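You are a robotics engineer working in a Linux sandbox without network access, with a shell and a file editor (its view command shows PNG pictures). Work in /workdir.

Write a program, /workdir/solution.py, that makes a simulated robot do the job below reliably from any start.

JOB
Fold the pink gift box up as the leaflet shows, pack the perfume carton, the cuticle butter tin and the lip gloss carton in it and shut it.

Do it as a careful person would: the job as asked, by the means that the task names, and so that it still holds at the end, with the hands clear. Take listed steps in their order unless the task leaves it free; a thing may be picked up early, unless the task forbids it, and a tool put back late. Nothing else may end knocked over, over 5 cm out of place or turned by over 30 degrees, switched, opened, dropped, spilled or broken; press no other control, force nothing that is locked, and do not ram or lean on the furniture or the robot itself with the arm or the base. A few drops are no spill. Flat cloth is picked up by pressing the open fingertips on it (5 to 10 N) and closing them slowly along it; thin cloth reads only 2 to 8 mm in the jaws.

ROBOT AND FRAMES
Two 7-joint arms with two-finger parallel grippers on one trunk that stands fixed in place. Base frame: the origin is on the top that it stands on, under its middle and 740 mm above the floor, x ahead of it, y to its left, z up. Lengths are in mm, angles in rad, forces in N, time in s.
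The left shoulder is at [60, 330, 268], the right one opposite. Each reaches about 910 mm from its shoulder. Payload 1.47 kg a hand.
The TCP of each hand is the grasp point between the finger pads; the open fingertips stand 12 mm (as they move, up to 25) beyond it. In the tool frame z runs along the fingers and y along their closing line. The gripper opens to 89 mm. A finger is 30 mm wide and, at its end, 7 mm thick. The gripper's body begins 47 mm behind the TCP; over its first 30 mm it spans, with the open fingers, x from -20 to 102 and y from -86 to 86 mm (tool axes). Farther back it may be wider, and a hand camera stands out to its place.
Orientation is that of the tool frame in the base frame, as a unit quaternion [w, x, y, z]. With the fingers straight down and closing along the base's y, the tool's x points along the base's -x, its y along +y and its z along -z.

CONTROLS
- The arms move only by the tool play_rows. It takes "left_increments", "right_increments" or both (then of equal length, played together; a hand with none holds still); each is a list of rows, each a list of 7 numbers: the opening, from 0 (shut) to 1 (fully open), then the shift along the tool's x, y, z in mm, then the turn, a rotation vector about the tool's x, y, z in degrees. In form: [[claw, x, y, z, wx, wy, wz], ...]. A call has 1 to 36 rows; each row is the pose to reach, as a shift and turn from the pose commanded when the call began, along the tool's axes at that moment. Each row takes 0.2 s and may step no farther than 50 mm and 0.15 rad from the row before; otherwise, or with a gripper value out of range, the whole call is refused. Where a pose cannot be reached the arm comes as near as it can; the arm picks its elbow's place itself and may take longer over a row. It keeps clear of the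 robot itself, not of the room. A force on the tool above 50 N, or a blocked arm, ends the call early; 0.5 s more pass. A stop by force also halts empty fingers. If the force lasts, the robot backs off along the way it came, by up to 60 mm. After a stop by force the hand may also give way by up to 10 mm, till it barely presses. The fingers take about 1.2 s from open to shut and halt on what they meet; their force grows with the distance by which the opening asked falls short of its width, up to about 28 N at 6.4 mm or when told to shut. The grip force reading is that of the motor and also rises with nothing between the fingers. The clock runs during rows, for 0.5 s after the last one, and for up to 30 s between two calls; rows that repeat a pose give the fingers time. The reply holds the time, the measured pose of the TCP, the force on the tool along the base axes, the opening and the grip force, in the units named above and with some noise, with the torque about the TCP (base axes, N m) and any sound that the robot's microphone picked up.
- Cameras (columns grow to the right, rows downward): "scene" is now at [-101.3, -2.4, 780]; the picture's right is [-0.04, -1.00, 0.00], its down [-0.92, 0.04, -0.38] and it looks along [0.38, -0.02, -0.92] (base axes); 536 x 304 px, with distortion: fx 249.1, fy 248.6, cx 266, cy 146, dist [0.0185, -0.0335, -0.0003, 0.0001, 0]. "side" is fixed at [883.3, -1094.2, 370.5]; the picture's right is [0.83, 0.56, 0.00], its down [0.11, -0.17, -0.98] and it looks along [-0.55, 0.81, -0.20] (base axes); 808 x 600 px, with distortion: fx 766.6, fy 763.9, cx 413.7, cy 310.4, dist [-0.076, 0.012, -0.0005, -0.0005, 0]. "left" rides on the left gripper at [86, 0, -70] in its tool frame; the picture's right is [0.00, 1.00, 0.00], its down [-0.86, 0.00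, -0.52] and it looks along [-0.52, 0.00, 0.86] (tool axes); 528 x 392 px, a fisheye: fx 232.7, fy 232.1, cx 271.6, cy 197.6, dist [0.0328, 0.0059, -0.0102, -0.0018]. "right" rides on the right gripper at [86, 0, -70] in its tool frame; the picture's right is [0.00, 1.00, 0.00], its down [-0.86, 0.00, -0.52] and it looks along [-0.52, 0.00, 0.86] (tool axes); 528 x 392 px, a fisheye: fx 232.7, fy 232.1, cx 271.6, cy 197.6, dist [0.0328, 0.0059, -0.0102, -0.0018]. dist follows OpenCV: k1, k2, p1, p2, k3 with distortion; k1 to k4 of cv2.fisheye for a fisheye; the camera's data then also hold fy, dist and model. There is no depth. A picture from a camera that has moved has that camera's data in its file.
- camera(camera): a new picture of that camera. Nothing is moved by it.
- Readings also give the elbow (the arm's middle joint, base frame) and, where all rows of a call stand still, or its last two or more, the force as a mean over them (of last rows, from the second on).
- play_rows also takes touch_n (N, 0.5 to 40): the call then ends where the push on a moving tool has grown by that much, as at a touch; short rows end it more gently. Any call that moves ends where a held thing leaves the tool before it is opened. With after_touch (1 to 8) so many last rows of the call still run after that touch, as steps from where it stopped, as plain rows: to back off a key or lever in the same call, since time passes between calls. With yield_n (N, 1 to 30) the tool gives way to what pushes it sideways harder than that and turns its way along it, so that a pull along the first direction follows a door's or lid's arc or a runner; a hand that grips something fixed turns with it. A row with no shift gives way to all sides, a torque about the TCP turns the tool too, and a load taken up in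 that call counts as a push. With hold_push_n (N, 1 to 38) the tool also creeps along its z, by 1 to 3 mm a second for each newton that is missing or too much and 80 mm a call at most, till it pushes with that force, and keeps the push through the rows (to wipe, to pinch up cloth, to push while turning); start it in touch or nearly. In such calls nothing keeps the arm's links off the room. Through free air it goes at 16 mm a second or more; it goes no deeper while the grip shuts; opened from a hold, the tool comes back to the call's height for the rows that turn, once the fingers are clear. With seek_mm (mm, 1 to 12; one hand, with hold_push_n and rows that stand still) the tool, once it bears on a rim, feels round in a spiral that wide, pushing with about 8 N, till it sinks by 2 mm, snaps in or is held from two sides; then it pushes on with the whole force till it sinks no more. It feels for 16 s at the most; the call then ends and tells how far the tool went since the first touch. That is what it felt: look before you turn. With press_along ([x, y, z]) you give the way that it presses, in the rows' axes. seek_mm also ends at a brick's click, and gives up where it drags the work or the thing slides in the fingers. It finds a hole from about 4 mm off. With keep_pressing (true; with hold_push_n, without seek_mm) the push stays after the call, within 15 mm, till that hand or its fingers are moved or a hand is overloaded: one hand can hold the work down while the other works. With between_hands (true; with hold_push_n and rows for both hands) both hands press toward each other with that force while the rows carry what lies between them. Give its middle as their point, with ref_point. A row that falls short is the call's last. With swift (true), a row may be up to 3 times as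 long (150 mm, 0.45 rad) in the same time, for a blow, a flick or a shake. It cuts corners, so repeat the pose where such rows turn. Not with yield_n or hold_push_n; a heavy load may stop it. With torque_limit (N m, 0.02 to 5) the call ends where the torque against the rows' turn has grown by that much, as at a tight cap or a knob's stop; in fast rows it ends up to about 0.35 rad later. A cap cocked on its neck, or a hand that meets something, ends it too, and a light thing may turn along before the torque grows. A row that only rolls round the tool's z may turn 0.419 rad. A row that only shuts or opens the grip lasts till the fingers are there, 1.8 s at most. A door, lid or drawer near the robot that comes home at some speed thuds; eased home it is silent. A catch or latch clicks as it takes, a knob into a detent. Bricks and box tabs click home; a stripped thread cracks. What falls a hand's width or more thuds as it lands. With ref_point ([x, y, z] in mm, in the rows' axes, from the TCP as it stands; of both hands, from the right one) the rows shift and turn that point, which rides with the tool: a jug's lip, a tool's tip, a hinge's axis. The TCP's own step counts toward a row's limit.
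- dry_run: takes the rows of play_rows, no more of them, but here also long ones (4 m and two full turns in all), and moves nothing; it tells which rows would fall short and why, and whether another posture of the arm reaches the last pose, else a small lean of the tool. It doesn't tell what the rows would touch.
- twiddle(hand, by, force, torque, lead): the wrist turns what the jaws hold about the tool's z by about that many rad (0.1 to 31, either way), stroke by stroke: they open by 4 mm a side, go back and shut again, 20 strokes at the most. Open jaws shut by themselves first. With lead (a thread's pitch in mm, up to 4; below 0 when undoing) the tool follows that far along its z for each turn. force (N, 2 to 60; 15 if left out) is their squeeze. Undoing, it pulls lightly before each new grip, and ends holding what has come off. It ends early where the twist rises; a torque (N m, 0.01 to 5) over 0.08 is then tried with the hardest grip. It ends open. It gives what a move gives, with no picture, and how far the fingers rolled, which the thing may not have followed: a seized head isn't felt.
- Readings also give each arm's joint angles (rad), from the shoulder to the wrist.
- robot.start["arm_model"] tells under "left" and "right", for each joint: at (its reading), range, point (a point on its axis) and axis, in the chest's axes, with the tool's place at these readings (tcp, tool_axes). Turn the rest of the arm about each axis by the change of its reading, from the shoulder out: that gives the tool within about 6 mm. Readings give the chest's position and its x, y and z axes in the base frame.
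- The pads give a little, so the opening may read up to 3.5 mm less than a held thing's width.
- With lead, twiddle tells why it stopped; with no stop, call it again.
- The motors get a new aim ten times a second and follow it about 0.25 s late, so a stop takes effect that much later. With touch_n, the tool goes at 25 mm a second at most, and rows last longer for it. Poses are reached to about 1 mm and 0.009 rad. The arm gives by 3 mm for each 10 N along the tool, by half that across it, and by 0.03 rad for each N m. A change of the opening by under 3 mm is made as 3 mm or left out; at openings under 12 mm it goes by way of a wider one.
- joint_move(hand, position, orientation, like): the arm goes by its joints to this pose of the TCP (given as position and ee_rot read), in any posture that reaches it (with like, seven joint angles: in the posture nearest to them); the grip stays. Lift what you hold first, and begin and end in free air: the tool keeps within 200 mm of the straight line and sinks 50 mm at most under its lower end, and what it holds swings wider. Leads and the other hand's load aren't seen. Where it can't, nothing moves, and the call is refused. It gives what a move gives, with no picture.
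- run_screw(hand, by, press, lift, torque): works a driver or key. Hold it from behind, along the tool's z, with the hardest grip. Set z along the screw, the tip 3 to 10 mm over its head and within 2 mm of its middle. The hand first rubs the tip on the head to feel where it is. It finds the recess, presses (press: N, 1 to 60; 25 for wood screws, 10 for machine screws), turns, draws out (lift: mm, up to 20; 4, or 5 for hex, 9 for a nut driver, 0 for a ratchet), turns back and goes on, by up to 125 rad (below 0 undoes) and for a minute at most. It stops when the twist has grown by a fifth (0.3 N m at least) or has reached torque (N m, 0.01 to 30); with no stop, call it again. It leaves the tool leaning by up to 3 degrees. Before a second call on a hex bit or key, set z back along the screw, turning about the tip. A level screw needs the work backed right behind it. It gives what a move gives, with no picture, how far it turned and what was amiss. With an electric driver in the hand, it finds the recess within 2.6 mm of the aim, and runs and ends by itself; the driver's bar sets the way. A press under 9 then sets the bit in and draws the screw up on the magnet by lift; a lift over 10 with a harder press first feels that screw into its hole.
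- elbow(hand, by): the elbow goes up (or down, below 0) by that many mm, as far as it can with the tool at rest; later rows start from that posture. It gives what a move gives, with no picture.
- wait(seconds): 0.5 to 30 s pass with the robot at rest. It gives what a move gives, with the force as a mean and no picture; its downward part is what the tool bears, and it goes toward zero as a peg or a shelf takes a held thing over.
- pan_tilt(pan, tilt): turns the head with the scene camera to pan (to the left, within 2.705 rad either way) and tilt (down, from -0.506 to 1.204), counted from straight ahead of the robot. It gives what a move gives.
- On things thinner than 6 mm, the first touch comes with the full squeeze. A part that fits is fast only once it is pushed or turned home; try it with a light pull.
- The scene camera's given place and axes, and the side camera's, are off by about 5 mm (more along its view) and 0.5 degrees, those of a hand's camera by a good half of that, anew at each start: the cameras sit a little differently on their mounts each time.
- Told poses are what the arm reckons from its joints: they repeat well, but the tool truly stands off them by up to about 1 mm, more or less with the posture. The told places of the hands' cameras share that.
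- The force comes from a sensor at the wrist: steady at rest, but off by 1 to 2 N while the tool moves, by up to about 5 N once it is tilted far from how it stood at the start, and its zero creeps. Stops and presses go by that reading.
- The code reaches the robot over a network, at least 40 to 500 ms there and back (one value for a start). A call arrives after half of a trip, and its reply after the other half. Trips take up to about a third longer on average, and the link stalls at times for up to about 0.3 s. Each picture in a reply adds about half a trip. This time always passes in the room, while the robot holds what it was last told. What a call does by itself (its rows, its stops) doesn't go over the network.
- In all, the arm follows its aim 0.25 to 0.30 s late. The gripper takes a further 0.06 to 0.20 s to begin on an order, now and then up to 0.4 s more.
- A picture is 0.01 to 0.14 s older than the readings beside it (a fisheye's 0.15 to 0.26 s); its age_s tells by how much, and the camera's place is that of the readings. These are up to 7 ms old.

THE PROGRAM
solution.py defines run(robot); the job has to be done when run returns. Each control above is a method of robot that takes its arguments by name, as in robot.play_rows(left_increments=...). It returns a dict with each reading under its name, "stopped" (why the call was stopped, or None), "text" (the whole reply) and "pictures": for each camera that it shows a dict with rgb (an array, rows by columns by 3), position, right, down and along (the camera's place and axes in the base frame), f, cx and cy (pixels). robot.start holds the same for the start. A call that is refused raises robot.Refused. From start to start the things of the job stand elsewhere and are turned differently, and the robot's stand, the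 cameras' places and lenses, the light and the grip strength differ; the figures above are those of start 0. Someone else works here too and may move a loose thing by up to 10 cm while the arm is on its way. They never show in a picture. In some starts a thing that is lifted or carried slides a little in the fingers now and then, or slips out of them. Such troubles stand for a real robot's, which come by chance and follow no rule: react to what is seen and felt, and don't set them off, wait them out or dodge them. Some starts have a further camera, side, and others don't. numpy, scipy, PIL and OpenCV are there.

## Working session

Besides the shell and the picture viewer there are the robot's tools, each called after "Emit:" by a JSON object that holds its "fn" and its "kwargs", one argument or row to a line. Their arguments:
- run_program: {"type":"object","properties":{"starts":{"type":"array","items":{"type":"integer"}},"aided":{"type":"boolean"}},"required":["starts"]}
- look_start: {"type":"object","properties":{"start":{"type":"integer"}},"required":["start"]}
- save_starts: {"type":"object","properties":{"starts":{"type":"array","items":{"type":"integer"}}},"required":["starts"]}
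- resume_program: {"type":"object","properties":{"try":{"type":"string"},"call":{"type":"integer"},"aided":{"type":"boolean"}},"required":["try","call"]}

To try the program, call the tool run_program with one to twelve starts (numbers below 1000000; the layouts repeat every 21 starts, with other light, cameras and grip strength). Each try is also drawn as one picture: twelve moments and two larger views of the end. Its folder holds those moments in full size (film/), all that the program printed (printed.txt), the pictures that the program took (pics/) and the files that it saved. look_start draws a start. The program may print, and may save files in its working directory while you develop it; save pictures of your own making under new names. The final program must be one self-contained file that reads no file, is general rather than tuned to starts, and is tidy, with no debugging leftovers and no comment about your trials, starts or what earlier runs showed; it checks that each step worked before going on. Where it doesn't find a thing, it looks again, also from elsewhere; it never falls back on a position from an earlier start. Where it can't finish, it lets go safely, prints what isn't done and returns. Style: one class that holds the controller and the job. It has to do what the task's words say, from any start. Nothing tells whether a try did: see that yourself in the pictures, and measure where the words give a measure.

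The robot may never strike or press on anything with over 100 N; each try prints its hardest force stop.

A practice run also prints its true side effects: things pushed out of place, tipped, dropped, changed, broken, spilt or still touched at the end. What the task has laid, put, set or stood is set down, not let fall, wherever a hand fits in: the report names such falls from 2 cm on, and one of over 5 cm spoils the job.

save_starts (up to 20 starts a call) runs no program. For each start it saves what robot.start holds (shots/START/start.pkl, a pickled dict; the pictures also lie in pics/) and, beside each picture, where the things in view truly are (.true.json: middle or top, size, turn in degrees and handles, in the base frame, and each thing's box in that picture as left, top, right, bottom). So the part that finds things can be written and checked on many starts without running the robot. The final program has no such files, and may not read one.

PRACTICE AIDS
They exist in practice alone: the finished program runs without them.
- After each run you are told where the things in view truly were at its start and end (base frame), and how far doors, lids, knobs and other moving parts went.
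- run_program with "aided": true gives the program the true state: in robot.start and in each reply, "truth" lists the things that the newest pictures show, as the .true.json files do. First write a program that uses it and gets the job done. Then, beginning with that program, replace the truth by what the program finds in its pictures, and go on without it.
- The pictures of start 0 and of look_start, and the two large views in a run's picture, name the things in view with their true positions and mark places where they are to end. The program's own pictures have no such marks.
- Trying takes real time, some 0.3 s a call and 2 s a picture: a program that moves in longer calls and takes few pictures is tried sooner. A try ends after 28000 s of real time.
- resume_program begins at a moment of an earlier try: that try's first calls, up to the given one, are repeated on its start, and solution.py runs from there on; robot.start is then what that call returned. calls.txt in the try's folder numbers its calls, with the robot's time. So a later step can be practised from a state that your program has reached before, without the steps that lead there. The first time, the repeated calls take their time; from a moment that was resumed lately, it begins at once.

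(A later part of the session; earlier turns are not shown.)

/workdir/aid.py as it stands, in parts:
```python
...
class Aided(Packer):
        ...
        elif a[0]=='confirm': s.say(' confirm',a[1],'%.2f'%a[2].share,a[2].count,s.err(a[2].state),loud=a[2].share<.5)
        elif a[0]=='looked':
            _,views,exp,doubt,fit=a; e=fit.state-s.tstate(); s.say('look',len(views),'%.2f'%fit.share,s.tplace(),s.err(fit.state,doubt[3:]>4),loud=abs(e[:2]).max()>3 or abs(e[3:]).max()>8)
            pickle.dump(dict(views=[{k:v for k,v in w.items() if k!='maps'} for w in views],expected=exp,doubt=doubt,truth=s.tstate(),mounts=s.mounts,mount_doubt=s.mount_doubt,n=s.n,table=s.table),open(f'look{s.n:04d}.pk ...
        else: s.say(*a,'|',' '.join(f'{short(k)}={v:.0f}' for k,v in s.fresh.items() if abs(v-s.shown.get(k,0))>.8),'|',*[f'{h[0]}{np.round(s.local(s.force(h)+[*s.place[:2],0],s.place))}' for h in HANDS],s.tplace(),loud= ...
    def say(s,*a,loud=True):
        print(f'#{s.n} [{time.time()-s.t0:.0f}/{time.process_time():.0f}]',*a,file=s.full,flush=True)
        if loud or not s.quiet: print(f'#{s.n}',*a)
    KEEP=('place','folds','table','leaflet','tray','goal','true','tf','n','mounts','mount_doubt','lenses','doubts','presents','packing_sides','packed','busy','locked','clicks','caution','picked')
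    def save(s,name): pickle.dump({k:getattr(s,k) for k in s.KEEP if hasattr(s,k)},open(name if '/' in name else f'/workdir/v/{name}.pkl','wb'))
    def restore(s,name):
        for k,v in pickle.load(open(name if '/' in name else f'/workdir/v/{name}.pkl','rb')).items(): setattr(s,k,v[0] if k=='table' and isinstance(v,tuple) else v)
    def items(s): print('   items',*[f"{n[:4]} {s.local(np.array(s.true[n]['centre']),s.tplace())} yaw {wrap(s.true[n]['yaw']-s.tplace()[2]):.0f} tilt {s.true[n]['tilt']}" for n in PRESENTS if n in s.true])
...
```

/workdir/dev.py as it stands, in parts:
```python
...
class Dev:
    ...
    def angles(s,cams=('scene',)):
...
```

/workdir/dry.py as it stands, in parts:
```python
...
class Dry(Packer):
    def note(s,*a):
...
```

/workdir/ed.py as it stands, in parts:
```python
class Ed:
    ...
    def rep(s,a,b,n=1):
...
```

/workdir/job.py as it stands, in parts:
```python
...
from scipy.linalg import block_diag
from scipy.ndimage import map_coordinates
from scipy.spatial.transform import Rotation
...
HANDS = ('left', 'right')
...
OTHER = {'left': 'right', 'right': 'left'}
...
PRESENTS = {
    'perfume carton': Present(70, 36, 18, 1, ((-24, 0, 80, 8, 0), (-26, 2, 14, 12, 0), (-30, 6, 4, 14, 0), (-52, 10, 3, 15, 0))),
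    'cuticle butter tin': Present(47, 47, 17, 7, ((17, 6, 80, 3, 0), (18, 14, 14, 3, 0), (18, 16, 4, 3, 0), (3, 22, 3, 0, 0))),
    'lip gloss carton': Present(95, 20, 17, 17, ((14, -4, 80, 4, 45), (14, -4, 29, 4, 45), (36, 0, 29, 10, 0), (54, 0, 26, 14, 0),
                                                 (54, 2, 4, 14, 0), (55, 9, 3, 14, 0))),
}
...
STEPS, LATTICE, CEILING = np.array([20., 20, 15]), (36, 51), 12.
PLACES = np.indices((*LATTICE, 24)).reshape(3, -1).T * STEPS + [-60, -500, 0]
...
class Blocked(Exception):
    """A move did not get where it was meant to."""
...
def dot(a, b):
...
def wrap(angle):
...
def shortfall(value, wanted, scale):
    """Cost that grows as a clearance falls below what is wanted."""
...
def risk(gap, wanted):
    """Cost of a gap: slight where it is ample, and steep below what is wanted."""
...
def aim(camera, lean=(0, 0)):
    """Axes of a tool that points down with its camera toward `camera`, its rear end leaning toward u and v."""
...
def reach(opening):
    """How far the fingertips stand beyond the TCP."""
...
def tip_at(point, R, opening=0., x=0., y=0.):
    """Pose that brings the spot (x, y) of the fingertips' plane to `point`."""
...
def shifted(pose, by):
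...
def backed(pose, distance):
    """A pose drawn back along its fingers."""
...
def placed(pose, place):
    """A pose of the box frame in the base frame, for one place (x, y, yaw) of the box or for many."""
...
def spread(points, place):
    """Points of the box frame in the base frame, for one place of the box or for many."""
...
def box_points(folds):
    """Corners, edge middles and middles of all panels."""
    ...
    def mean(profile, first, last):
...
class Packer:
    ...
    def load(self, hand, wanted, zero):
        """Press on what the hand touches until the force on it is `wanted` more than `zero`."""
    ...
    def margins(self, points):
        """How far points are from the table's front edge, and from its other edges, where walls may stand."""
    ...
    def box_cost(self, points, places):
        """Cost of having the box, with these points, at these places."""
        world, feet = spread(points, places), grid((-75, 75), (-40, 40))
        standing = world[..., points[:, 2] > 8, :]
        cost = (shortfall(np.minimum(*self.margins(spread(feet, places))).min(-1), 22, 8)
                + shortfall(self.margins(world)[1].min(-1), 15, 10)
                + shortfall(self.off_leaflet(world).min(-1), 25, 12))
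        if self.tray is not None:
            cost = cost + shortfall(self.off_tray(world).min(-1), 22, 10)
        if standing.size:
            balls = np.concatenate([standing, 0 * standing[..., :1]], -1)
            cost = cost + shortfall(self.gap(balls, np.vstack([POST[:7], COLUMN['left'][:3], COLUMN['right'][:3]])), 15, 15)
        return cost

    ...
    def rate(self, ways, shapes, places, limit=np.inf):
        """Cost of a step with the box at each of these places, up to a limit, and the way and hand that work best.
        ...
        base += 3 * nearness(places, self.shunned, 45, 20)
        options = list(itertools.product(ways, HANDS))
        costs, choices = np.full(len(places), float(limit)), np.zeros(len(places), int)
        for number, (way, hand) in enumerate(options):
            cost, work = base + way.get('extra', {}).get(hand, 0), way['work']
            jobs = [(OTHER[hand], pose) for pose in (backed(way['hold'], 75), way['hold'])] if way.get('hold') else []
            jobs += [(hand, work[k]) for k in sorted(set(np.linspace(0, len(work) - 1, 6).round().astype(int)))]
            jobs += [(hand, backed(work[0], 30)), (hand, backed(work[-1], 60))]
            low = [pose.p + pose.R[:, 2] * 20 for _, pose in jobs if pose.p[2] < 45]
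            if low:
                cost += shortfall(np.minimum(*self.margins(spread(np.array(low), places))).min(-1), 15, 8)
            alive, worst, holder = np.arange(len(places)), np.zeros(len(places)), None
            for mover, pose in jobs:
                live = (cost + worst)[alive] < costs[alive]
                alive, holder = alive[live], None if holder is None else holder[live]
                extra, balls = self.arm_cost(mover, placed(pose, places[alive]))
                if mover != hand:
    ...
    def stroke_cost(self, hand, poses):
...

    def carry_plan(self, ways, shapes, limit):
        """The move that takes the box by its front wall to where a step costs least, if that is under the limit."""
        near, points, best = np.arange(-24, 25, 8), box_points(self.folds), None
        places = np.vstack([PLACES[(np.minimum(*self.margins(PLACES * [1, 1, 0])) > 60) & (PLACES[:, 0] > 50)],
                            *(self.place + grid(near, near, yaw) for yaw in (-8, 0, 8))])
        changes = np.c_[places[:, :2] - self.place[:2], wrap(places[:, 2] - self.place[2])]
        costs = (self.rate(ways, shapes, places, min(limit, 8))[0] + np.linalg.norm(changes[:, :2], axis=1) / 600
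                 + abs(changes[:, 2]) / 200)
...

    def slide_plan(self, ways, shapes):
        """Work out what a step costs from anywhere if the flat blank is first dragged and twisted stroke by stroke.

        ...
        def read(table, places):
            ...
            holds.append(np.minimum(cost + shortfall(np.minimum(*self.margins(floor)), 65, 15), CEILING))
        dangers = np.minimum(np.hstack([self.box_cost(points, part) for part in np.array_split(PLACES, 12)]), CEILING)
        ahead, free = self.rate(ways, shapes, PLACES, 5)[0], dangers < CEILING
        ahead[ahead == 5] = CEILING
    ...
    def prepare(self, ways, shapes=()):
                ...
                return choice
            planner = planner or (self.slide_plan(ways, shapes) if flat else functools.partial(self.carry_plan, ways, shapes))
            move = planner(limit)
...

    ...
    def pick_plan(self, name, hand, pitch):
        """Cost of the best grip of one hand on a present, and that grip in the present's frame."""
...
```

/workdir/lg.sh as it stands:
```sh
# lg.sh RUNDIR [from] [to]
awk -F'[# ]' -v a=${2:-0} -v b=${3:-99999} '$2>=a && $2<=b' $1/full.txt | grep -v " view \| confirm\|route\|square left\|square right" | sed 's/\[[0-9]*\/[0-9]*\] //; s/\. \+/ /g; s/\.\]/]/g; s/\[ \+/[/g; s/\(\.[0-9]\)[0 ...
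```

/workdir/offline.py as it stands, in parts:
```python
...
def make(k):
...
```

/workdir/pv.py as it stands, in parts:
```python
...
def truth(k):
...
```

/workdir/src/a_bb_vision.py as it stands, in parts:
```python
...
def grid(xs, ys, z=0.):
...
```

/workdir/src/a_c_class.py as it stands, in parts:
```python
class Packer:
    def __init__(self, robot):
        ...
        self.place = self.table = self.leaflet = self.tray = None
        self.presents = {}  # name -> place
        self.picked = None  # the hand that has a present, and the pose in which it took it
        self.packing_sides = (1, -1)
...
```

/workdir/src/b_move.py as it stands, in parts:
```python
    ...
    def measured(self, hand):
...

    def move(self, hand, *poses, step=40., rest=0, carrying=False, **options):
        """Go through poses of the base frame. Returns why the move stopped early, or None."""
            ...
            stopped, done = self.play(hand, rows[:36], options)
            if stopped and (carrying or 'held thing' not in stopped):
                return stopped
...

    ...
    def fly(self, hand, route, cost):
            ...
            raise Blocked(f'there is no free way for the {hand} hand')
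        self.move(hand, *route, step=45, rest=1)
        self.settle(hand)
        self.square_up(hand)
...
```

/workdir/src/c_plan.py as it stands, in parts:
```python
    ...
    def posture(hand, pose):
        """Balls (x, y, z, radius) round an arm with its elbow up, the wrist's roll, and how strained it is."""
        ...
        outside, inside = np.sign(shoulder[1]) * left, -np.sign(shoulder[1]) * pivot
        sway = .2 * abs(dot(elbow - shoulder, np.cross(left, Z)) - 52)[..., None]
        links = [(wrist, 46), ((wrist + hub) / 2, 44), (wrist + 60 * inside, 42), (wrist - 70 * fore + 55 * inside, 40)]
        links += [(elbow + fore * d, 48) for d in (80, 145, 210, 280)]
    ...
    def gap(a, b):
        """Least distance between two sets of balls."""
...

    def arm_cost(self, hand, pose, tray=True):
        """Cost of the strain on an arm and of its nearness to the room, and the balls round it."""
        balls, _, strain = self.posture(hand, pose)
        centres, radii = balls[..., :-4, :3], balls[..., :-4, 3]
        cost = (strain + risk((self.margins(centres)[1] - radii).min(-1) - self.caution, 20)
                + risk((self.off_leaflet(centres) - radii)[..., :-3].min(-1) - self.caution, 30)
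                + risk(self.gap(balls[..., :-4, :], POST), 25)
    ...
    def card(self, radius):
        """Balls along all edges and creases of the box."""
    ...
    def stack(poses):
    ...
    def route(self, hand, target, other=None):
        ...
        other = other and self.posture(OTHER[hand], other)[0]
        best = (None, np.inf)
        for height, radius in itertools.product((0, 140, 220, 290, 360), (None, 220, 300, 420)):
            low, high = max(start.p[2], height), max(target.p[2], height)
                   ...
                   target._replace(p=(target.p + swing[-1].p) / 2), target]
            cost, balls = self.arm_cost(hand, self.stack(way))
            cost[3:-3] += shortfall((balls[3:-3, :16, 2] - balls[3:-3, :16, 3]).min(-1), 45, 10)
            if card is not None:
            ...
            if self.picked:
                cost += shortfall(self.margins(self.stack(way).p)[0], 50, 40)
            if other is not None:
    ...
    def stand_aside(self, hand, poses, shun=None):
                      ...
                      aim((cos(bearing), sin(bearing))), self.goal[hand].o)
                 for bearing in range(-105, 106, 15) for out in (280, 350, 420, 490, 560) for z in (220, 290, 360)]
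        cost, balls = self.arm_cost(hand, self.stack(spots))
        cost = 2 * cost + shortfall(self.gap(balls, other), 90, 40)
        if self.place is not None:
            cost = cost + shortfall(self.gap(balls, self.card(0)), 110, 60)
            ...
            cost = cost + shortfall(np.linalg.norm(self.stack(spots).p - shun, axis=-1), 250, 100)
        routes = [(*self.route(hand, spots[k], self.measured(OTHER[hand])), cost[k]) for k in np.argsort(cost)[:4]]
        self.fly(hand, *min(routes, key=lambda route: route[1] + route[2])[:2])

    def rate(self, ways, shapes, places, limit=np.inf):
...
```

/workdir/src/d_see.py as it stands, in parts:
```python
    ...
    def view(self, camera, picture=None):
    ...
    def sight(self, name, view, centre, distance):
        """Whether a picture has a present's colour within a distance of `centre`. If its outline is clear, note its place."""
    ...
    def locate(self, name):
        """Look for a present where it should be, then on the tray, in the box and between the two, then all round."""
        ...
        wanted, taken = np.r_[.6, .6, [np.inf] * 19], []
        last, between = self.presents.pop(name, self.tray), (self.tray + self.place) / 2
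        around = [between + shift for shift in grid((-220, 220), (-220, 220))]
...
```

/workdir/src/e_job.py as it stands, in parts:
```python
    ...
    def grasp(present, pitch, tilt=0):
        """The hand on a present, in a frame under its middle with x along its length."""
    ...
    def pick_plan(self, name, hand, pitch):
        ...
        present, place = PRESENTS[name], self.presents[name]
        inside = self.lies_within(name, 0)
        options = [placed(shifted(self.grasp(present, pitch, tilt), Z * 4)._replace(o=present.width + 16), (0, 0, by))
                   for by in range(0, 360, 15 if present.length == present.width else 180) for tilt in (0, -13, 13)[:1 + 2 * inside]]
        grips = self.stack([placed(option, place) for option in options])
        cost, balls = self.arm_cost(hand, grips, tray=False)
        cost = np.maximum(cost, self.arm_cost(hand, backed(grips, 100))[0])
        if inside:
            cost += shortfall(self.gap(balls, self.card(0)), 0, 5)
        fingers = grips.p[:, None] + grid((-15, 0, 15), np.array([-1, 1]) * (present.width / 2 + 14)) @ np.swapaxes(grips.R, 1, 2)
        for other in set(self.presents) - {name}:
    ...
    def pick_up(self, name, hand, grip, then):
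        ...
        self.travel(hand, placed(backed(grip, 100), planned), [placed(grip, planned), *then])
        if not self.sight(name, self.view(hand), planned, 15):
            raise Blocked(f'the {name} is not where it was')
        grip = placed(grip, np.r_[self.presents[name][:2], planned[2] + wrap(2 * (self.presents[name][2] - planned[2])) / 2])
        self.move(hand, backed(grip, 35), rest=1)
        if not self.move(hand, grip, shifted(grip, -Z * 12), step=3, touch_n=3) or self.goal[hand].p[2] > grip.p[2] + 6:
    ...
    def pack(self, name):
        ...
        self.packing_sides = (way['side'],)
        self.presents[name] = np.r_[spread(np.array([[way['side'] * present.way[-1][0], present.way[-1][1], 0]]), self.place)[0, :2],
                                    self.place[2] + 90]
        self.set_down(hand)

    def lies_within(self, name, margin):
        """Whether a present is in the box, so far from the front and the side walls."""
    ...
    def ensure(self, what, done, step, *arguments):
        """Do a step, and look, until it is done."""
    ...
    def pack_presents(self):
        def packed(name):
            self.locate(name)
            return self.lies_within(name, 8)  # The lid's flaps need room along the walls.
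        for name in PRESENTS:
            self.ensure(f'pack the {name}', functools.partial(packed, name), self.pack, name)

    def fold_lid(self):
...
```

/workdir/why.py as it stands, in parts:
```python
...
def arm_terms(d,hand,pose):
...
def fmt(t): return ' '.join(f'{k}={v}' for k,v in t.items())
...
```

```bash
cd /workdir && python - <<'EOF'
import pickle,numpy as np
L=pickle.load(open('runs/071_start0/log.pkl','rb'))
for k in range(84,112):
    x=L[k]
    if 'right_opening' in x: print(k+610,x['t'],x['right_opening'],x['right_gripper_force'],np.round(x['right_position']),np.round(x['right_wrist_force'],1))
print(L[107]['text'][:900])
EOF
W=170 sh lg.sh runs/071_start0 729 930 | grep -v sight | cut -c1-140 | head -70
```

```text
694 1948.5 63.3 0.0 [249. 161.  68.] [ 0.3  0.4 -0.8]
695 1952.7 63.3 0.0 [242. 161.  27.] [ 0.   0.3 -0.1]
696 1954.0 63.3 0.0 [242. 161.  30.] [-0.2  0.6 -0.5]
697 1956.0 46.4 27.1 [242. 161.  30.] [ 0.1  0.3 -0.6]
698 1958.2 46.4 27.1 [250. 161.  84.] [-0.1  0.2 -0.7]
699 1960.3 46.4 27.1 [260. 162. 134.] [ 0.   0.9 -0.5]
700 1962.2 46.4 27.8 [260. 162. 134.] [ 0.2  0.8 -0.7]
701 1963.8 46.4 27.5 [274. 161. 207.] [ 0.   0.6 -0.8]
708 1989.7 46.4 26.5 [ 310. -577.  218.] [ 0.   0.9 -1. ]
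709 1991.5 46.4 26.8 [ 309. -577.  217.] [ 0.4  0.7 -0.8]
710 1992.8 46.4 27.0 [ 308. -577.  220.] [ 0.4  0.9 -1. ]
711 1998.9 46.4 26.4 [ 308. -578.  220.] [ 0.   0.7 -0.8]
712 2000.5 46.4 26.7 [ 308. -578.  221.] [ 0.3  0.5 -0.9]
713 2001.9 46.4 26.9 [ 308. -578.  220.] [ 0.1  0.5 -1. ]
715 2008.4 46.4 26.8 [ 308. -578.  220.] [ 0.1  0.6 -0.9]
716 2009.8 46.4 27.4 [ 308. -578.  220.] [ 0.2  0.4 -0.9]
717 2016.6 34.4 0.1 [ 216. -178.  306.] [-0.5  0.6 -0.8]
718 2020.8 34.4 0.1 [103.  82. 340.] [-0.2  0.7 -0.7]
720 2030.8 34.4 0.0 [ 330. -258.  360.] [ 0.2  1.  -0.7]
721 2035.3 34.4 0.1 [ 330. -258.  360.] [ 0.1  1.  -0.9]
t: 2016.6
left_position: [484.1, 84.6, 219.7]
left_ee_rot: [0.002, 0.966, -0.259, 0.001]
left_wrist_force: [-0.9, -0.4, -0.1]
left_moment: [0.05, -0.13, 0.01]
left_opening: 34.0
left_gripper_force: 0.0
left_joint angles: [0.803, 0.077, -0.288, 1.979, 0.03, 1.087, -0.023]
left_elbow: [121.1, 287.9, 556.0]
right_position: [216.3, -177.6, 305.6]
right_ee_rot: [-0.044, 0.464, 0.881, 0.08]
right_wrist_force: [-0.5, 0.6, -0.8]
right_moment: [-0.06, -0.07, -0.01]
right_opening: 34.4
right_gripper_force: 0.1
right_joint angles: [0.728, -1.049, -0.07, 2.609, 0.084, 1.466, -1.487]
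right_elbow: [-108.1, -483.9, 460.0]
right joints allow a turn about the tool's z of: [5.061, -3.316]
chest position: [-0.1, 0.1, 268.1]
chest axes: [[1.0, -0.0001, 0.0], [0.0001, 1.0, 0.0], [0.0, 0.0, 1.0]]
head pan, tilt: [-0.532, 1.1]
heard: thud
hardest press of base, trunk or arm so far: 59 N
stops so far: 8
stopped
#729   ! the left forearm leant on something, up to 34 N
#729   ! stopped in row 3 (left hand): the arm was blocked (forearm on something outside); the commanded pose is now the measured one
#729 STEP fold the tuck flap
#729 0.7 right [243.2 -37.3  74.9] None
#737 tuck | tuck=144 lid=-20 | l[-1 1 -1] r[1 -1 3] [241 -40 75]
#746 look 2 0.7 [242 -40 75] err u+1.3 v-0.9 y+0.3 lid=-18-4 tuck=85-7 t+=95-3 fe-=90-5 be-=90-4
#746 STEP fold a wing of the lid
#746 162.2 right [243.2 -39 75.3] None
#763 look 1 0.6 [238 -80 -15] err u-0.8 v+2.6 y+0.2 tuck=85-7 t+=95-3 fe-=90-5 be-=90-4
#763 0.2 right [237.9 -77.3 -14.8] None
#776 wing | w+=151 lid=-17 | l[-3 1 0] r[1 0 -0] [238 -76 -14]
#787 look 2 0.7 [238 -77 -15] err u+0.6 v+1.4 y+0.4 lid=-17-2 tuck=85-1 w+=90-0 fe-=90-5 be-=90-4
#787 STEP fold a wing of the lid
#787 53.6 right [238.9 -75.8 -14.6] None
#805 look 1 0.7 [240 -200 150] err u-0.6 v-2.7 y-0.3 lid=-17-3 fe-=90-5 be-=90-4
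#805 0.0 right [241.9 -198 149.7] None
#814 wing | w-=150 | l[2 2 -0] r[-0 -1 -0] [241 -198 149]
#827 look 2 0.8 [242 -197 150] err u-0.4 v-0.2 y-0.0 lid=-18-2 tuck=85-1 fe-=90-5 be-=90-4 w-=89+2
#827 STEP bring the lid down
#827 5.7 left [242.4 -197 150 ] (1, -10)
#839 look 1 0.8 [281 -159 90] err u-1.3 v-1.5 y-0.0 fe-=90-5 be-=90-4
#839 0.3 right [282.5 -160.3   90 ] (1, -10)
#847 down [321.5  42.1  31 ] 0.0 |  | l[-1 1 -1] r[0 1 1] [281 -159 90]
#852 look 1 0.7 [281 -159 90] err u+2.2 v-2.6 y+0.4 fe-=90-5 be-=90-4 w-=89+4
#852 STEP bring the lid down
#852 3.4 right [283.6 -156.8   90.4] (1, -10)
#869 look 2 0.7 [223 -99 -165] err u-0.9 v+1.9 y+0.3 fe-=90-5 be-=90-4 w-=89+4
#869 0.6 right [224.3 -100.6  195.3] (-1, -10)
#882 shut 0 0.4 | lid=-4 | l[1 3 18] r[1 0 0] [222 -99 -165]
#883 shut 18 1.0 | lid=14 | l[1 2 18] r[-0 0 0] [222 -98 -165]
#884 shut 30 1.4 | lid=25 | l[1 2 18] r[1 1 2] [222 -98 -165]
#885 shut 36 1.2 | lid=31 | l[1 2 18] r[-1 0 2] [222 -98 -165]
#886 shut 42 0.8 | tuck=97 lid=37 | l[1 2 18] r[0 -1 2] [222 -98 -165]
#887 shut 46 0.4 | tuck=106 lid=42 | l[1 2 18] r[-1 -1 3] [222 -98 -165]
#888 shut 50 1.1 | tuck=114 lid=46 | l[1 3 18] r[-0 -2 2] [222 -98 -165]
#889 shut 54 1.7 | tuck=115 lid=50 | l[1 2 18] r[0 -1 2] [222 -98 -165]
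#890 shut 58 1.2 | lid=53 | l[1 2 18] r[-1 -2 3] [222 -98 -165]
#891 shut 62 2.3 | tuck=112 lid=56 | l[1 2 18] r[0 -1 4] [222 -98 -165]
#892 shut 66 2.2 | tuck=108 lid=61 | l[1 2 18] r[0 -2 4] [222 -98 -165]
#893 shut 71 0.1 | tuck=105 lid=67 | l[0 2 18] r[1 -0 1] [222 -98 -165]
#894 shut 76 1.5 | tuck=103 lid=73 | l[1 2 18] r[0 1 2] [222 -98 -165]
#895 shut 83 1.4 | tuck=98 lid=80 | l[1 2 18] r[0 0 2] [222 -98 -165]
#896 shut 91 0.9 | tuck=91 front=89 lid=89 | l[0 1 19] r[0 0 2] [222 -98 -165]
#898 released | tuck=101 lid=76 | l[1 1 19] r[0 -1 0] [222 -98 -165]
#908 look 3 0.8 [221 -97 -165] err u-2.3 v+0.1 y+0.4 lid=76-1 tuck=101-5 w+=90+1 fe-=90-5 be-=90-4 w-=89+4
#908 STEP press the lid home
#908 0.0 left [223.2 -96.5 195.4] None
#914 pressed 61.4 | lid=92 tuck=88 | l[2 -3 12] r[-0 -1 0] [221 -98 -165]
#919 look 2 0.8 [221 -98 -165] err u-1.4 v+0.1 y+0.0 lid=91-1 tuck=88+7 fe-=90-5 be-=90-4 w-=89+4
```

```bash
cd /workdir
cat pv.py | head -30; cat > t.py <<'EOF'
from why import *
from pv import truth
np.set_printoptions(precision=0,suppress=True,linewidth=200)
for k in range(20):
    d=make(k); T=truth(k)
    t,b=arm_terms(d,'left',d.goal['left']); e=np.array(d.reading['left_elbow'])
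    out=[f"{k} tab{d.table} wallgap {t['wall']} shoulder {d.margins(SHOULDER['left'])[1]:.0f} q2={d.reading['left_joint angles'][1]:.2f} q3={d.reading['left_joint angles'][2]:.2f}"]
    for n in PRESENTS:
        if n in T: d.presents[n]=np.array([*T[n]['centre'][:2],T[n]['yaw']],float)
    d.place=np.array([2000.,0,0])
    for n in d.presents:
        out.append(n[:4]+str(d.presents[n][:2])+' '+' '.join(h[0]+'/'.join('%.1f'%min(d.pick_plan(n,h,p)[0],99) for p in (12,21,30)) for h in HANDS))
    print(*out)
EOF
python t.py 2>&1 | cut -c1-260
```

```text
from offline import *
import json,glob
from PIL import Image
def load_view(f):
    j=json.load(open(f[:-4]+'.json')); rgb=np.array(Image.open(f).convert('RGB')); name=f[:-4].split('_')[-1]
    v={**j,'rgb':rgb,'name':name,'told':np.array(j['position']),'position':np.array(j['position']),'maps':colours(rgb),'balls':np.array([[0,0,-999,1.]])}
    v['axes']=np.column_stack([j[k] for k in('right','down','along')]); return v
def truth(k):
    T={}
    for f in glob.glob(f'/workdir/shots/{k}/pics/*.true.json'):
        t=json.load(open(f))
        for x in (t if isinstance(t,list) else t['things']): T[x['name']]=x
    return T
0 tab[ -63. -128.   88.] wallgap -8 shoulder 149 q2=-0.36 q3=-0.09 perf[242. 240.] l39.8/7.0/0.3 r0.1/0.0/0.0 cuti[234. 160.] l12.2/0.1/0.0 r0.0/0.0/0.0 lip [249. 309.] l19.5/5.6/0.6 r0.7/2.1/4.8
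1 tab[ -60. -130.   90.] wallgap -22 shoulder 150 q2=-0.51 q3=-0.04 perf[236. 231.] l47.4/11.1/1.2 r0.2/0.3/4.5 cuti[208. 306.] l23.5/4.3/0.7 r1.9/0.3/0.0 lip [261. 166.] l21.2/2.6/0.2 r0.0/0.0/0.3
2 tab[ 340. -170.  270.] wallgap 64 shoulder 110 q2=0.18 q3=0.20 perf[ 186. -546.] l99.0/99.0/90.5 r0.0/0.0/3.7 cuti[ 107. -556.] l93.1/80.5/66.7 r0.0/0.0/0.0 lip [ 256. -538.] l67.6/56.8/41.8 r0.0/0.0/1.5
3 tab[ 340. -160.  270.] wallgap 101 shoulder 120 q2=0.32 q3=0.23 perf[ 205. -554.] l99.0/99.0/99.0 r0.0/0.1/3.9 cuti[ 277. -519.] l42.4/27.2/16.3 r0.0/0.0/0.0 lip [ 142. -585.] l99.0/99.0/99.0 r0.1/0.8/25.9
4 tab[ 340. -180.  270.] wallgap 67 shoulder 100 q2=0.12 q3=0.11 perf[ 203. -553.] l99.0/99.0/99.0 r0.0/0.0/0.5 cuti[ 277. -521.] l43.4/28.4/17.2 r0.0/0.0/0.0 lip [ 139. -580.] l99.0/99.0/99.0 r0.0/0.2/9.0
5 tab[ -50. -130.   90.] wallgap -26 shoulder 150 q2=-0.45 q3=0.05 perf[174. 188.] l99.0/15.3/0.2 r6.8/7.2/5.6 cuti[ 95. 199.] l99.0/30.7/0.2 r1.8/0.3/0.2 lip [243. 179.] l42.7/1.1/0.0 r0.5/2.6/1.0
6 tab[-49.   8.  44.] wallgap 128 shoulder 250 q2=-0.03 q3=0.13 perf[428.  42.] l0.0/0.0/0.0 r0.0/0.0/0.0 cuti[477. 106.] l0.0/0.0/0.0 r0.0/0.0/0.0 lip [386. -13.] l0.0/0.0/0.0 r0.0/0.0/0.0
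7 tab[ 290. -235.  270.] wallgap 2 shoulder 45 q2=0.08 q3=0.07 perf[  57. -566.] l99.0/99.0/95.0 r0.9/0.9/0.2 cuti[  48. -487.] l76.0/72.4/66.2 r6.7/0.5/0.3 lip [  65. -636.] l99.0/99.0/99.0 r0.2/0.2/0.1
8 tab[-105.  136.   92.] wallgap 45 shoulder 423 q2=-0.63 q3=-0.07 perf[137. 498.] l2.9/0.0/0.2 r96.5/90.8/79.0 cuti[ 62. 472.] l11.9/1.4/0.2 r67.2/59.7/51.1 lip [203. 521.] l0.0/0.0/1.2 r67.2/47.5/31.1
9 tab[-1. 85. 46.] wallgap 89 shoulder 278 q2=-0.07 q3=0.20 perf[505. 158.] l0.0/0.0/0.0 r0.0/0.0/0.0 cuti[432. 125.] l0.0/0.0/0.0 r0.0/0.0/0.0 lip [569. 187.] l0.0/0.0/0.0 r1.9/0.8/0.4
10 tab[-57.  14.  45.] wallgap 92 shoulder 264 q2=-0.21 q3=-0.36 perf[372.  78.] l0.0/0.0/0.0 r0.0/0.0/0.0 cuti[448. 103.] l0.0/0.0/0.0 r0.0/0.0/0.0 lip [305.  56.] l0.0/0.0/0.0 r0.0/0.0/0.0
11 tab[ 340. -170.  270.] wallgap 92 shoulder 110 q2=0.32 q3=0.15 perf[ 155. -503.] l99.0/99.0/98.5 r0.4/0.0/0.1 cuti[ 235. -496.] l39.9/23.3/11.7 r0.0/0.0/0.0 lip [  85. -510.] l99.0/99.0/99.0 r1.6/0.1/0.2
12 tab[ 338. -174.  269.] wallgap 87 shoulder 109 q2=0.29 q3=0.09 perf[ 103. -551.] l99.0/90.4/70.2 r0.7/0.3/0.4 cuti[ 141. -622.] l99.0/92.9/80.5 r0.0/0.0/0.0 lip [  71. -489.] l75.6/87.4/59.1 r15.8/4.8/0.9
13 tab[ -90. -110.   90.] wallgap 9 shoulder 170 q2=-0.71 q3=0.45 perf[224. 256.] l29.3/2.8/0.2 r0.3/0.1/0.4 cuti[225. 336.] l4.7/0.2/0.2 r3.0/0.3/0.0 lip [223. 186.] l24.6/0.8/0.0 r0.0/0.0/0.0
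14 tab[ 340. -160.  270.] wallgap 80 shoulder 120 q2=0.10 q3=0.09 perf[ 233. -525.] l52.5/36.4/26.0 r0.0/0.0/0.0 cuti[ 173. -471.] l51.8/29.3/15.3 r1.7/0.0/0.0 lip [ 285. -571.] l79.6/66.1/55.8 r0.0/0.0/0.0
15 tab[ -30. -140.   90.] wallgap -21 shoulder 140 q2=-0.38 q3=-0.08 perf[111. 189.] l99.0/26.1/1.8 r8.0/7.7/12.2 cuti[191. 188.] l89.0/8.5/0.0 r0.0/0.0/0.0 lip [ 41. 189.] l99.0/34.4/7.8 r22.9/36.0/34.6
16 tab[ 340. -160.  270.] wallgap 83 shoulder 120 q2=0.23 q3=0.09 perf[ 212. -532.] l93.8/99.0/99.0 r0.0/0.0/0.0 cuti[ 193. -610.] l93.2/78.7/65.2 r0.0/0.0/0.0 lip [ 228. -464.] l54.3/71.4/93.6 r0.3/0.5/1.4
17 tab[-127.  123.   88.] wallgap 20 shoulder 399 q2=-0.63 q3=-0.03 perf[ 75. 504.] l2.6/0.3/8.8 r99.0/99.0/99.0 cuti[154. 495.] l0.7/0.0/0.0 r76.0/46.6/26.7 lip [  6. 513.] l2.0/1.2/14.6 r81.7/88.2/73.9
18 tab[ 290. -230.  270.] wallgap 30 shoulder 50 q2=0.38 q3=0.16 perf[  92. -523.] l99.0/99.0/99.0 r0.4/0.1/0.0 cuti[  16. -549.] l74.0/71.9/67.4 r0.8/0.8/0.7 lip [ 158. -501.] l99.0/99.0/89.9 r0.2/0.0/0.0
19 tab[ 350. -175.  270.] wallgap 61 shoulder 105 q2=0.08 q3=0.10 perf[ 110. -569.] l99.0/88.9/72.7 r0.1/0.2/0.3 cuti[  69. -500.] l67.9/63.0/56.5 r3.5/0.2/0.1 lip [ 146. -629.] l99.0/99.0/91.3 r0.0/0.0/0.0
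```

```bash
cd /workdir && cp -r src v/src_0415 && python - <<'EOF'
from ed import Ed
with Ed('src/c_plan.py') as rep:
    rep("""        sway = .2 * abs(dot(elbow - shoulder, np.cross(left, Z)) - 52)[..., None]
""","""        forward = dot(elbow - shoulder, np.cross(left, Z))[..., None] - 52
        sway = np.maximum(.15 * forward, -.35 * forward)  # The elbow may be off its plane by so much.
""")
    rep('''    def arm_cost(self, hand, pose, tray=True):
        """Cost of the strain on an arm and of its nearness to the room, and the balls round it."""
        balls, _, strain = self.posture(hand, pose)
        centres, radii = balls[..., :-4, :3], balls[..., :-4, 3]
        cost = (strain + risk((self.margins(centres)[1] - radii).min(-1) - self.caution, 20)
''','''    def off_walls(self, balls):
        return (self.margins(balls[..., :-4, :3])[1] - balls[..., :-4, 3]).min(-1) - self.caution

    def arm_cost(self, hand, pose, tray=True, slack=0):
        """Cost of the strain on an arm and of its nearness to the room, and the balls round it.

        `slack` excuses so much nearness to the walls.
        """
        balls, _, strain = self.posture(hand, pose)
        centres, radii, room = balls[..., :-4, :3], balls[..., :-4, 3], self.off_walls(balls) + slack
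        cost = (strain + shortfall(room, 55, 45) + shortfall(room, 14, 3)
''')
    rep("""        best = (None, np.inf)
""","""        spare = [self.off_walls(self.posture(hand, pose)[0]) for pose in (start, target)]
        best = (None, np.inf)
""")
    rep("""            cost, balls = self.arm_cost(hand, self.stack(way))
""","""            poses = self.stack(way)
            allowed = np.minimum(*(room + .08 * np.linalg.norm(poses.p - end.p, axis=1) for room, end in zip(spare, (start, target))))
            cost, balls = self.arm_cost(hand, poses, slack=np.maximum(14 - allowed, 0))
""")
    rep("self.margins(self.stack(way).p)[0]","self.margins(poses.p)[0]")
    rep("""for z in (220, 290, 360)]
        cost, balls = self.arm_cost(hand, self.stack(spots))
        cost = 2 * cost + shortfall(self.gap(balls, other), 90, 40)
""","""for z in (220, 290, 360, 430)]
        spots.append(self.goal[hand])
        cost, balls = self.arm_cost(hand, self.stack(spots))
        cost[-1] = 0
        cost = 2 * cost + shortfall(self.gap(balls, other), 90, 35)
""")
    rep("""        routes = [(*self.route(hand, spots[k], self.measured(OTHER[hand])), cost[k]) for k in np.argsort(cost)[:4]]
        self.fly(hand, *min(routes, key=lambda route: route[1] + route[2])[:2])
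""","""        routes = [(*self.route(hand, spots[k], self.measured(OTHER[hand])), cost[k]) for k in np.argsort(cost[:-1])[:6]]
        route, danger, there = min(routes, key=lambda route: route[1] + route[2])
        if danger < 6 and danger + there + .3 < cost[-1]:
            self.fly(hand, route, danger)
""")
with Ed('src/b_move.py') as rep:
    rep("rest=0, carrying=False, **options","rest=0, **options")
    rep("if stopped and (carrying or 'held thing' not in stopped):","if stopped and 'held thing' not in stopped:")
    rep("        self.move(hand, *route, step=45, rest=1)\n","        self.move(hand, *route, step=25 if self.picked else 45, rest=1)\n")
with Ed('src/a_c_class.py') as rep:
    rep("        self.presents = {}  # name -> place\n","        self.presents, self.hints = {}, {}  # name -> where it has been seen, and where it should be once it has been handled\n")
with Ed('src/d_see.py') as rep:
    rep("last, between = self.presents.pop(name, self.tray), (self.tray + self.place) / 2","last, between = self.hints.get(name, self.tray), (self.tray + self.place) / 2")
with Ed('src/e_job.py') as rep:
    rep("""        inside = self.lies_within(name, 0)
        options = [placed(shifted(self.grasp(present, pitch, tilt), Z * 4)._replace(o=present.width + 16), (0, 0, by))
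                   for by in range(0, 360, 15 if present.length == present.width else 180) for tilt in (0, -13, 13)[:1 + 2 * inside]]
        grips = self.stack([placed(option, place) for option in options])
        cost, balls = self.arm_cost(hand, grips, tray=False)
        cost = np.maximum(cost, self.arm_cost(hand, backed(grips, 100))[0])
        if inside:
            cost += shortfall(self.gap(balls, self.card(0)), 0, 5)
""","""        angles = grid(np.arange(0, 360, 15 if present.length == present.width else 180), (0, -7, 7, -13, 13))
        options = [placed(shifted(self.grasp(present, pitch, tilt), Z * 4)._replace(o=present.width + 16), (0, 0, by))
                   for by, tilt, _ in angles]
        grips = self.stack([placed(option, place) for option in options])
        cost, balls = self.arm_cost(hand, grips, tray=False)
        cost = np.maximum(cost, self.arm_cost(hand, backed(grips, 100))[0]) + (angles[:, 1] / 11) ** 2
        if self.lies_within(name, 0):
            cost += shortfall(self.gap(balls, self.card(0)), 0, 5)
""")
    rep("""        if not self.sight(name, self.view(hand), planned, 15):
            raise Blocked(f'the {name} is not where it was')
        grip = placed(grip, np.r_[self.presents[name][:2], planned[2] + wrap(2 * (self.presents[name][2] - planned[2])) / 2])
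""","""        there = self.sight(name, self.view(hand), planned, 15)
        self.hints[name] = seen = self.presents.pop(name)
        if not there:
            raise Blocked(f'the {name} is not where it was')
        grip = placed(grip, np.r_[seen[:2], planned[2] + wrap(2 * (seen[2] - planned[2])) / 2])
""")
    rep("""        self.presents[name] = np.r_[spread(np.array([[way['side'] * present.way[-1][0], present.way[-1][1], 0]]), self.place)[0, :2],
                                    self.place[2] + 90]
""","""        self.hints[name] = np.r_[self.goal[hand].p[:2], self.place[2] + 90]
""")
    rep("""            self.locate(name)
            return self.lies_within(name, 8)  # The lid's flaps need room along the walls.
        for name in PRESENTS:
            self.ensure(f'pack the {name}', functools.partial(packed, name), self.pack, name)
""","""            if name not in self.presents:
                self.locate(name)
            return self.lies_within(name, 8)  # The lid's flaps need room along the walls.
        for _ in range(2):  # The second time round shows whether packing one has shoved another.
            for name in PRESENTS:
                self.ensure(f'pack the {name}', functools.partial(packed, name), self.pack, name)
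            self.presents, self.hints = {}, dict.fromkeys(PRESENTS, self.place)
""")
with Ed('aid.py') as rep:
    rep("'presents',","'presents','hints',")
EOF
grep -n "def grid" -A6 src/a_bb_vision.py; python build.py; sed -i 's/for k in range(20)/for k in (0,1,5,7,12,13,15,17)/' t.py; python t.py | cut -c1-250
```

```text
59:def grid(xs, ys, z=0.):
60-    return np.array([(x, y, z) for x in xs for y in ys], float)
61-
62-
63-def solid(outlines, thickness, spacing):
64-    """Plates with these outlines: points along their rims, the way out at each, and the plate that each is on."""
65-    rims = []
0 tab[ -63. -128.   88.] wallgap -23 shoulder 149 q2=-0.36 q3=-0.09 perf[242. 240.] l99.0/11.4/0.5 r0.1/0.0/0.0 cuti[234. 160.] l2.2/0.1/0.0 r0.0/0.0/0.0 lip [249. 309.] l53.1/29.5/1.2 r0.7/0.4/0.9
1 tab[ -60. -130.   90.] wallgap -44 shoulder 150 q2=-0.51 q3=-0.04 perf[236. 231.] l99.0/25.8/1.2 r0.2/0.3/1.4 cuti[208. 306.] l60.9/21.5/8.5 r1.5/0.3/0.0 lip [261. 166.] l2.0/1.1/0.4 r0.0/0.0/0.3
5 tab[ -50. -130.   90.] wallgap -43 shoulder 150 q2=-0.45 q3=0.05 perf[174. 188.] l99.0/2.8/0.2 r1.8/2.4/1.3 cuti[ 95. 199.] l99.0/54.6/0.4 r1.0/0.3/0.2 lip [243. 179.] l10.3/0.7/0.0 r0.5/1.0/0.8
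7 tab[ 290. -235.  270.] wallgap 3 shoulder 45 q2=0.08 q3=0.07 perf[  57. -566.] l99.0/99.0/97.5 r0.7/0.6/0.2 cuti[  48. -487.] l99.0/99.0/80.1 r3.1/0.5/0.3 lip [  65. -636.] l99.0/99.0/99.0 r0.2/0.2/0.1
12 tab[ 338. -174.  269.] wallgap 88 shoulder 109 q2=0.29 q3=0.09 perf[ 103. -551.] l85.1/83.6/70.2 r0.5/0.3/0.4 cuti[ 141. -622.] l98.8/90.1/80.4 r0.0/0.0/0.0 lip [  71. -489.] l66.2/61.5/59.1 r2.9/1.7/0.9
13 tab[ -90. -110.   90.] wallgap 9 shoulder 170 q2=-0.71 q3=0.45 perf[224. 256.] l99.0/7.6/0.4 r0.3/0.1/0.4 cuti[225. 336.] l3.2/0.6/0.4 r1.9/0.3/0.0 lip [223. 186.] l8.0/0.9/0.0 r0.0/0.0/0.0
15 tab[ -30. -140.   90.] wallgap -37 shoulder 140 q2=-0.38 q3=-0.08 perf[111. 189.] l99.0/99.0/0.9 r3.3/2.1/1.8 cuti[191. 188.] l99.0/5.5/0.0 r0.0/0.0/0.0 lip [ 41. 189.] l99.0/74.3/7.8 r6.7/7.1/11.9
17 tab[-127.  123.   88.] wallgap 20 shoulder 399 q2=-0.63 q3=-0.03 perf[ 75. 504.] l2.6/0.3/15.1 r86.5/99.0/91.0 cuti[154. 495.] l0.6/0.0/0.0 r58.7/40.3/25.4 lip [  6. 513.] l1.7/1.2/40.0 r62.7/59.0/56.3
```

```bash
cd /workdir && cat > t2.py <<'EOF'
from why import *
from pv import truth
np.set_printoptions(precision=0,suppress=True,linewidth=200)
k=15;d=make(k); T=truth(k)
for n in PRESENTS: d.presents[n]=np.array([*T[n]['centre'][:2],T[n]['yaw']],float)
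d.place=np.array([2000.,0,0]); n='lip gloss carton'; print(d.presents[n],d.tray,d.leaflet)
for h in HANDS:
  for p in (0,12,21,30,39):
    c,g=d.pick_plan(n,h,p); P=placed(g,d.presents[n]); print(h,p,round(c,1),P.R[:,0].round(1)*10,fmt(arm_terms(d,h,P)[0]),'|',arm_terms(d,h,backed(P,100))[0]['cost'])
EOF
python t2.py
```

```text
[ 41. 189.  90.] [121. 189. 180.] [ -96. -111.   98.]
left 0 2196.1 [ -0. -10.   0.] p=[ 35. 189.  32.] strain=32.2 roll=33 wall=-96 leaf=134 post=33 own=25 col=321 tray=-31 cost=1436.9 | 2194.7
left 12 789.3 [  0. -10.  -2.] p=[ 35. 184.  35.] strain=6.3 roll=27 wall=-20 leaf=127 post=14 own=51 col=307 tray=-31 cost=173.5 | 787.9
left 21 74.3 [ 1. -9. -3.] p=[ 36. 180.  36.] strain=0.2 roll=23 wall=31 leaf=122 post=7 own=70 col=285 tray=-31 cost=37.5 | 73.0
left 30 7.8 [-0. -9. -5.] p=[ 41. 176.  37.] strain=0.0 roll=2 wall=70 leaf=133 post=0 own=77 col=237 tray=-11 cost=16.6 | 7.8
left 39 20.0 [-0. -8. -6.] p=[ 41. 173.  37.] strain=0.0 roll=2 wall=84 leaf=127 post=-11 own=79 col=201 tray=-11 cost=20.9 | 20.0
right 0 20.3 [ -0. -10.   0.] p=[ 47. 189.  32.] strain=5.1 roll=-167 wall=213 leaf=125 post=39 own=318 col=0 tray=-80 cost=154.4 | 18.9
right 12 6.7 [ -0. -10.  -2.] p=[ 47. 184.  35.] strain=3.6 roll=-162 wall=239 leaf=124 post=18 own=292 col=35 tray=-77 cost=140.0 | 5.3
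right 21 7.1 [-1. -9. -3.] p=[ 46. 180.  36.] strain=1.7 roll=-155 wall=259 leaf=124 post=5 own=271 col=49 tray=-75 cost=134.0 | 3.9
right 30 11.9 [-1. -9. -5.] p=[ 46. 177.  36.] strain=1.0 roll=-139 wall=272 leaf=124 post=-9 own=251 col=67 tray=-73 cost=132.9 | 9.9
right 39 28.0 [-1. -8. -6.] p=[ 43. 173.  37.] strain=5.2 roll=130 wall=274 leaf=126 post=-8 own=214 col=72 tray=-13 cost=27.4 | 27.6
```

View /workdir/shots/15/pics/000_scene.png

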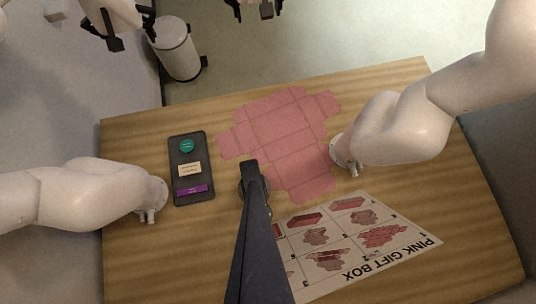

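```bash
cd /workdir && python - <<'EOF'
from ed import Ed
import re
s=open('src/c_plan.py').read()
a=s.index("    def carry_plan("); b=s.index("    def slide_plan(")
new='''    def dangers(self):
        """Cost of having the box, as it is now, at each of the planner's places."""
        points = box_points(self.folds)
        return np.minimum(np.hstack([self.box_cost(points, part) for part in np.array_split(PLACES, 12)]), CEILING)

    @functools.cached_property
    def wall_grips(self):
        """The grips on the front wall, each with its hand, and what they cost with the box at each of the planner's places."""
        grips = [(hand, tip_at((u, -54, 34), aim(camera), 34.)) for hand in HANDS for u in (-45, 45) for camera in (X, -X)]
        costs = np.full((len(grips), len(PLACES)), 4 * CEILING, np.float32)
        for part in np.array_split(np.flatnonzero(np.minimum(*self.margins(PLACES * [1, 1, 0])) > 45), 12):
            for cost, (hand, grip) in zip(costs, grips):
                cost[part] = np.maximum(*(self.arm_cost(hand, placed(pose, PLACES[part]))[0] for pose in (grip, backed(grip, 50))))
        return grips, costs

    def carry_plan(self, ways, shapes):
        """Work out what a step costs from anywhere if the box is first slid along by its front wall, in one grip or several.

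        Returns a function that gives the next slide, if the cost from there on is under a limit.
        """
        (grips, strains), dangers = self.wall_grips, self.dangers()
        arrived, free = np.full(len(PLACES), 2 * CEILING), (dangers < CEILING) & (strains.min(0) < CEILING)
        arrived[free] = self.rate(ways, shapes, PLACES[free], 2 * CEILING)[0]
        toll = np.pad(((strains + dangers) / 6 + 50 * ~free).reshape(-1, *LATTICE, 24), [(0, 0), (1, 1), (1, 1), (0, 0)], constant_values=50)
        arrived = np.pad(arrived.reshape(*LATTICE, 24), [(1, 1), (1, 1), (0, 0)], constant_values=50)
        steps = np.indices((3, 3, 3)).reshape(3, -1).T - 1
        lengths = np.linalg.norm(steps * [.03, .03, .06], axis=1)
        ahead = arrived + 3 * toll
        for _ in range(70):
            stay = np.minimum(arrived, .6 + (ahead + 3 * toll).min(0)) + 3 * toll
            ahead = np.minimum(stay, toll + grey_erosion(ahead, structure=-lengths.reshape(1, 3, 3, 3), mode='wrap'))

        def next_slide(limit):
            cell = np.round((self.place - PLACES[0]) / STEPS).astype(int) + [1, 1, 0]
            cells = [cell + step for step in steps]
            options = [(ahead[(k, *cell % arrived.shape)] + self.stroke_cost(hand, placed(grip, np.array([self.place, near]))) / 2, k, n)
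                       for k, (hand, grip) in enumerate(grips) for n, cell in enumerate(cells)
                       for near in [(cell - [1, 1, 0]) * STEPS + PLACES[0]]]
            cost, k, n = min(options)
            path = [cells[n]]
            while ahead[(k, *path[-1] % arrived.shape)] < stay[(k, *path[-1] % arrived.shape)] - 1e-4 and len(path) < 70:
                path.append(path[-1] + steps[np.argmin(ahead[(k, *((path[-1] + steps) % arrived.shape).T)] + lengths)])
            path = np.vstack([self.place, (np.array(path) - [1, 1, 0]) * STEPS + PLACES[0]])
            self.note('plan', 'carry', float(cost), path[-1])
            return functools.partial(self.carry, *grips[k], path) if cost < limit else None
        return next_slide

'''
open('src/c_plan.py','w').write(s[:a]+new+s[b:])
with Ed('src/c_plan.py') as rep:
    rep("        dangers = np.minimum(np.hstack([self.box_cost(points, part) for part in np.array_split(PLACES, 12)]), CEILING)\n","        dangers = self.dangers()\n")
    rep("world, feet = spread(points, places), grid((-75, 75), (-40, 40))","world, feet = spread(points, places), np.vstack([grid((-75, 75), (-40, 40)), points.mean(0) + Y * 20])")
    rep("low = [pose.p + pose.R[:, 2] * 20 for _, pose in jobs if pose.p[2] < 45]","low = [tip for _, pose in jobs for tip in [pose.p + pose.R[:, 2] * reach(pose.o)] if tip[2] < 7]")
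with Ed('src/a_base.py') as rep:
    rep("from scipy.ndimage import map_coordinates","from scipy.ndimage import grey_erosion, map_coordinates")
with Ed('src/e_job.py') as rep:
    rep("planner = planner or (self.slide_plan(ways, shapes) if flat else functools.partial(self.carry_plan, ways, shapes))","planner = planner or (self.slide_plan if flat else self.carry_plan)(ways, shapes)")
EOF
python build.py; python -c "
from job import *
print(box_points({}).mean(0), box_points({'front':85}).mean(0), box_points({'front':85,'back':80}).mean(0))"; (time python dry.py 10) 2>&1 | cut -c1-600 & (time python dry.py 3) 2>&1 | cut -c1-600; wait
```

```text
[4.41502282e-15 5.47142395e+01 1.50000000e+00] [4.33092715e-15 5.89241535e+01 9.58056214e+00] [4.24997524e-15 2.22983705e+01 5.39600145e+01]
10 F:tddtd0.6l[199. -141. 149.] T:cc5.9r[200. -100. 105.] B:cccc0.2r[220. -120. -165.] f+!!:cccccc36.8l[220. 180. 30.] b+:cccc2.2r[180. -160. -180.] f-:0.6r b-:0.5r L:cc0.6r[200. -120. -165.] R:c0.0r[220. -120. 105.] tip:ccccc2.1r[200. -120. -180.] L:cccc0.9l[160. 180. 15.] R:cc3.1r[240. -100. -15.] CT:0.6r W:0.5r W:cccc1.3r[220. -40. 135.] S:cc0.6r[240. -80. 135.] P:0.0r

real	1m24.229s
user	1m20.683s
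sys	0m2.524s
3 F:ttttdtddtd2.6l[183. -26. -229.] T:c0.1r[160. 100. -165.] B:c2.8r[180. 140. -165.] f+:cccc0.3l[260. -180.  90.] b+!!:cccccc7.9l[300. 180.  0.] f-:ccc1.2r[360. 200.  0.] b-:cc0.6l[380. 200. 30.] L:c0.7r[420. 200. 15.] R:c0.3r[220. -160. 105.] tip:cccc1.5r[240. -160. 165.] L:cc0.5l[280. -220.  90.] R:c2.6l[260. -280.  90.] CT:cccc0.3r[240. -180. 165.] W:c1.7l[280. -320.  75.] W:0.6r S:c0.4r[280. -200.  75.] P:0.0l

real	2m32.670s
user	2m26.884s
sys	0m4.731s
```

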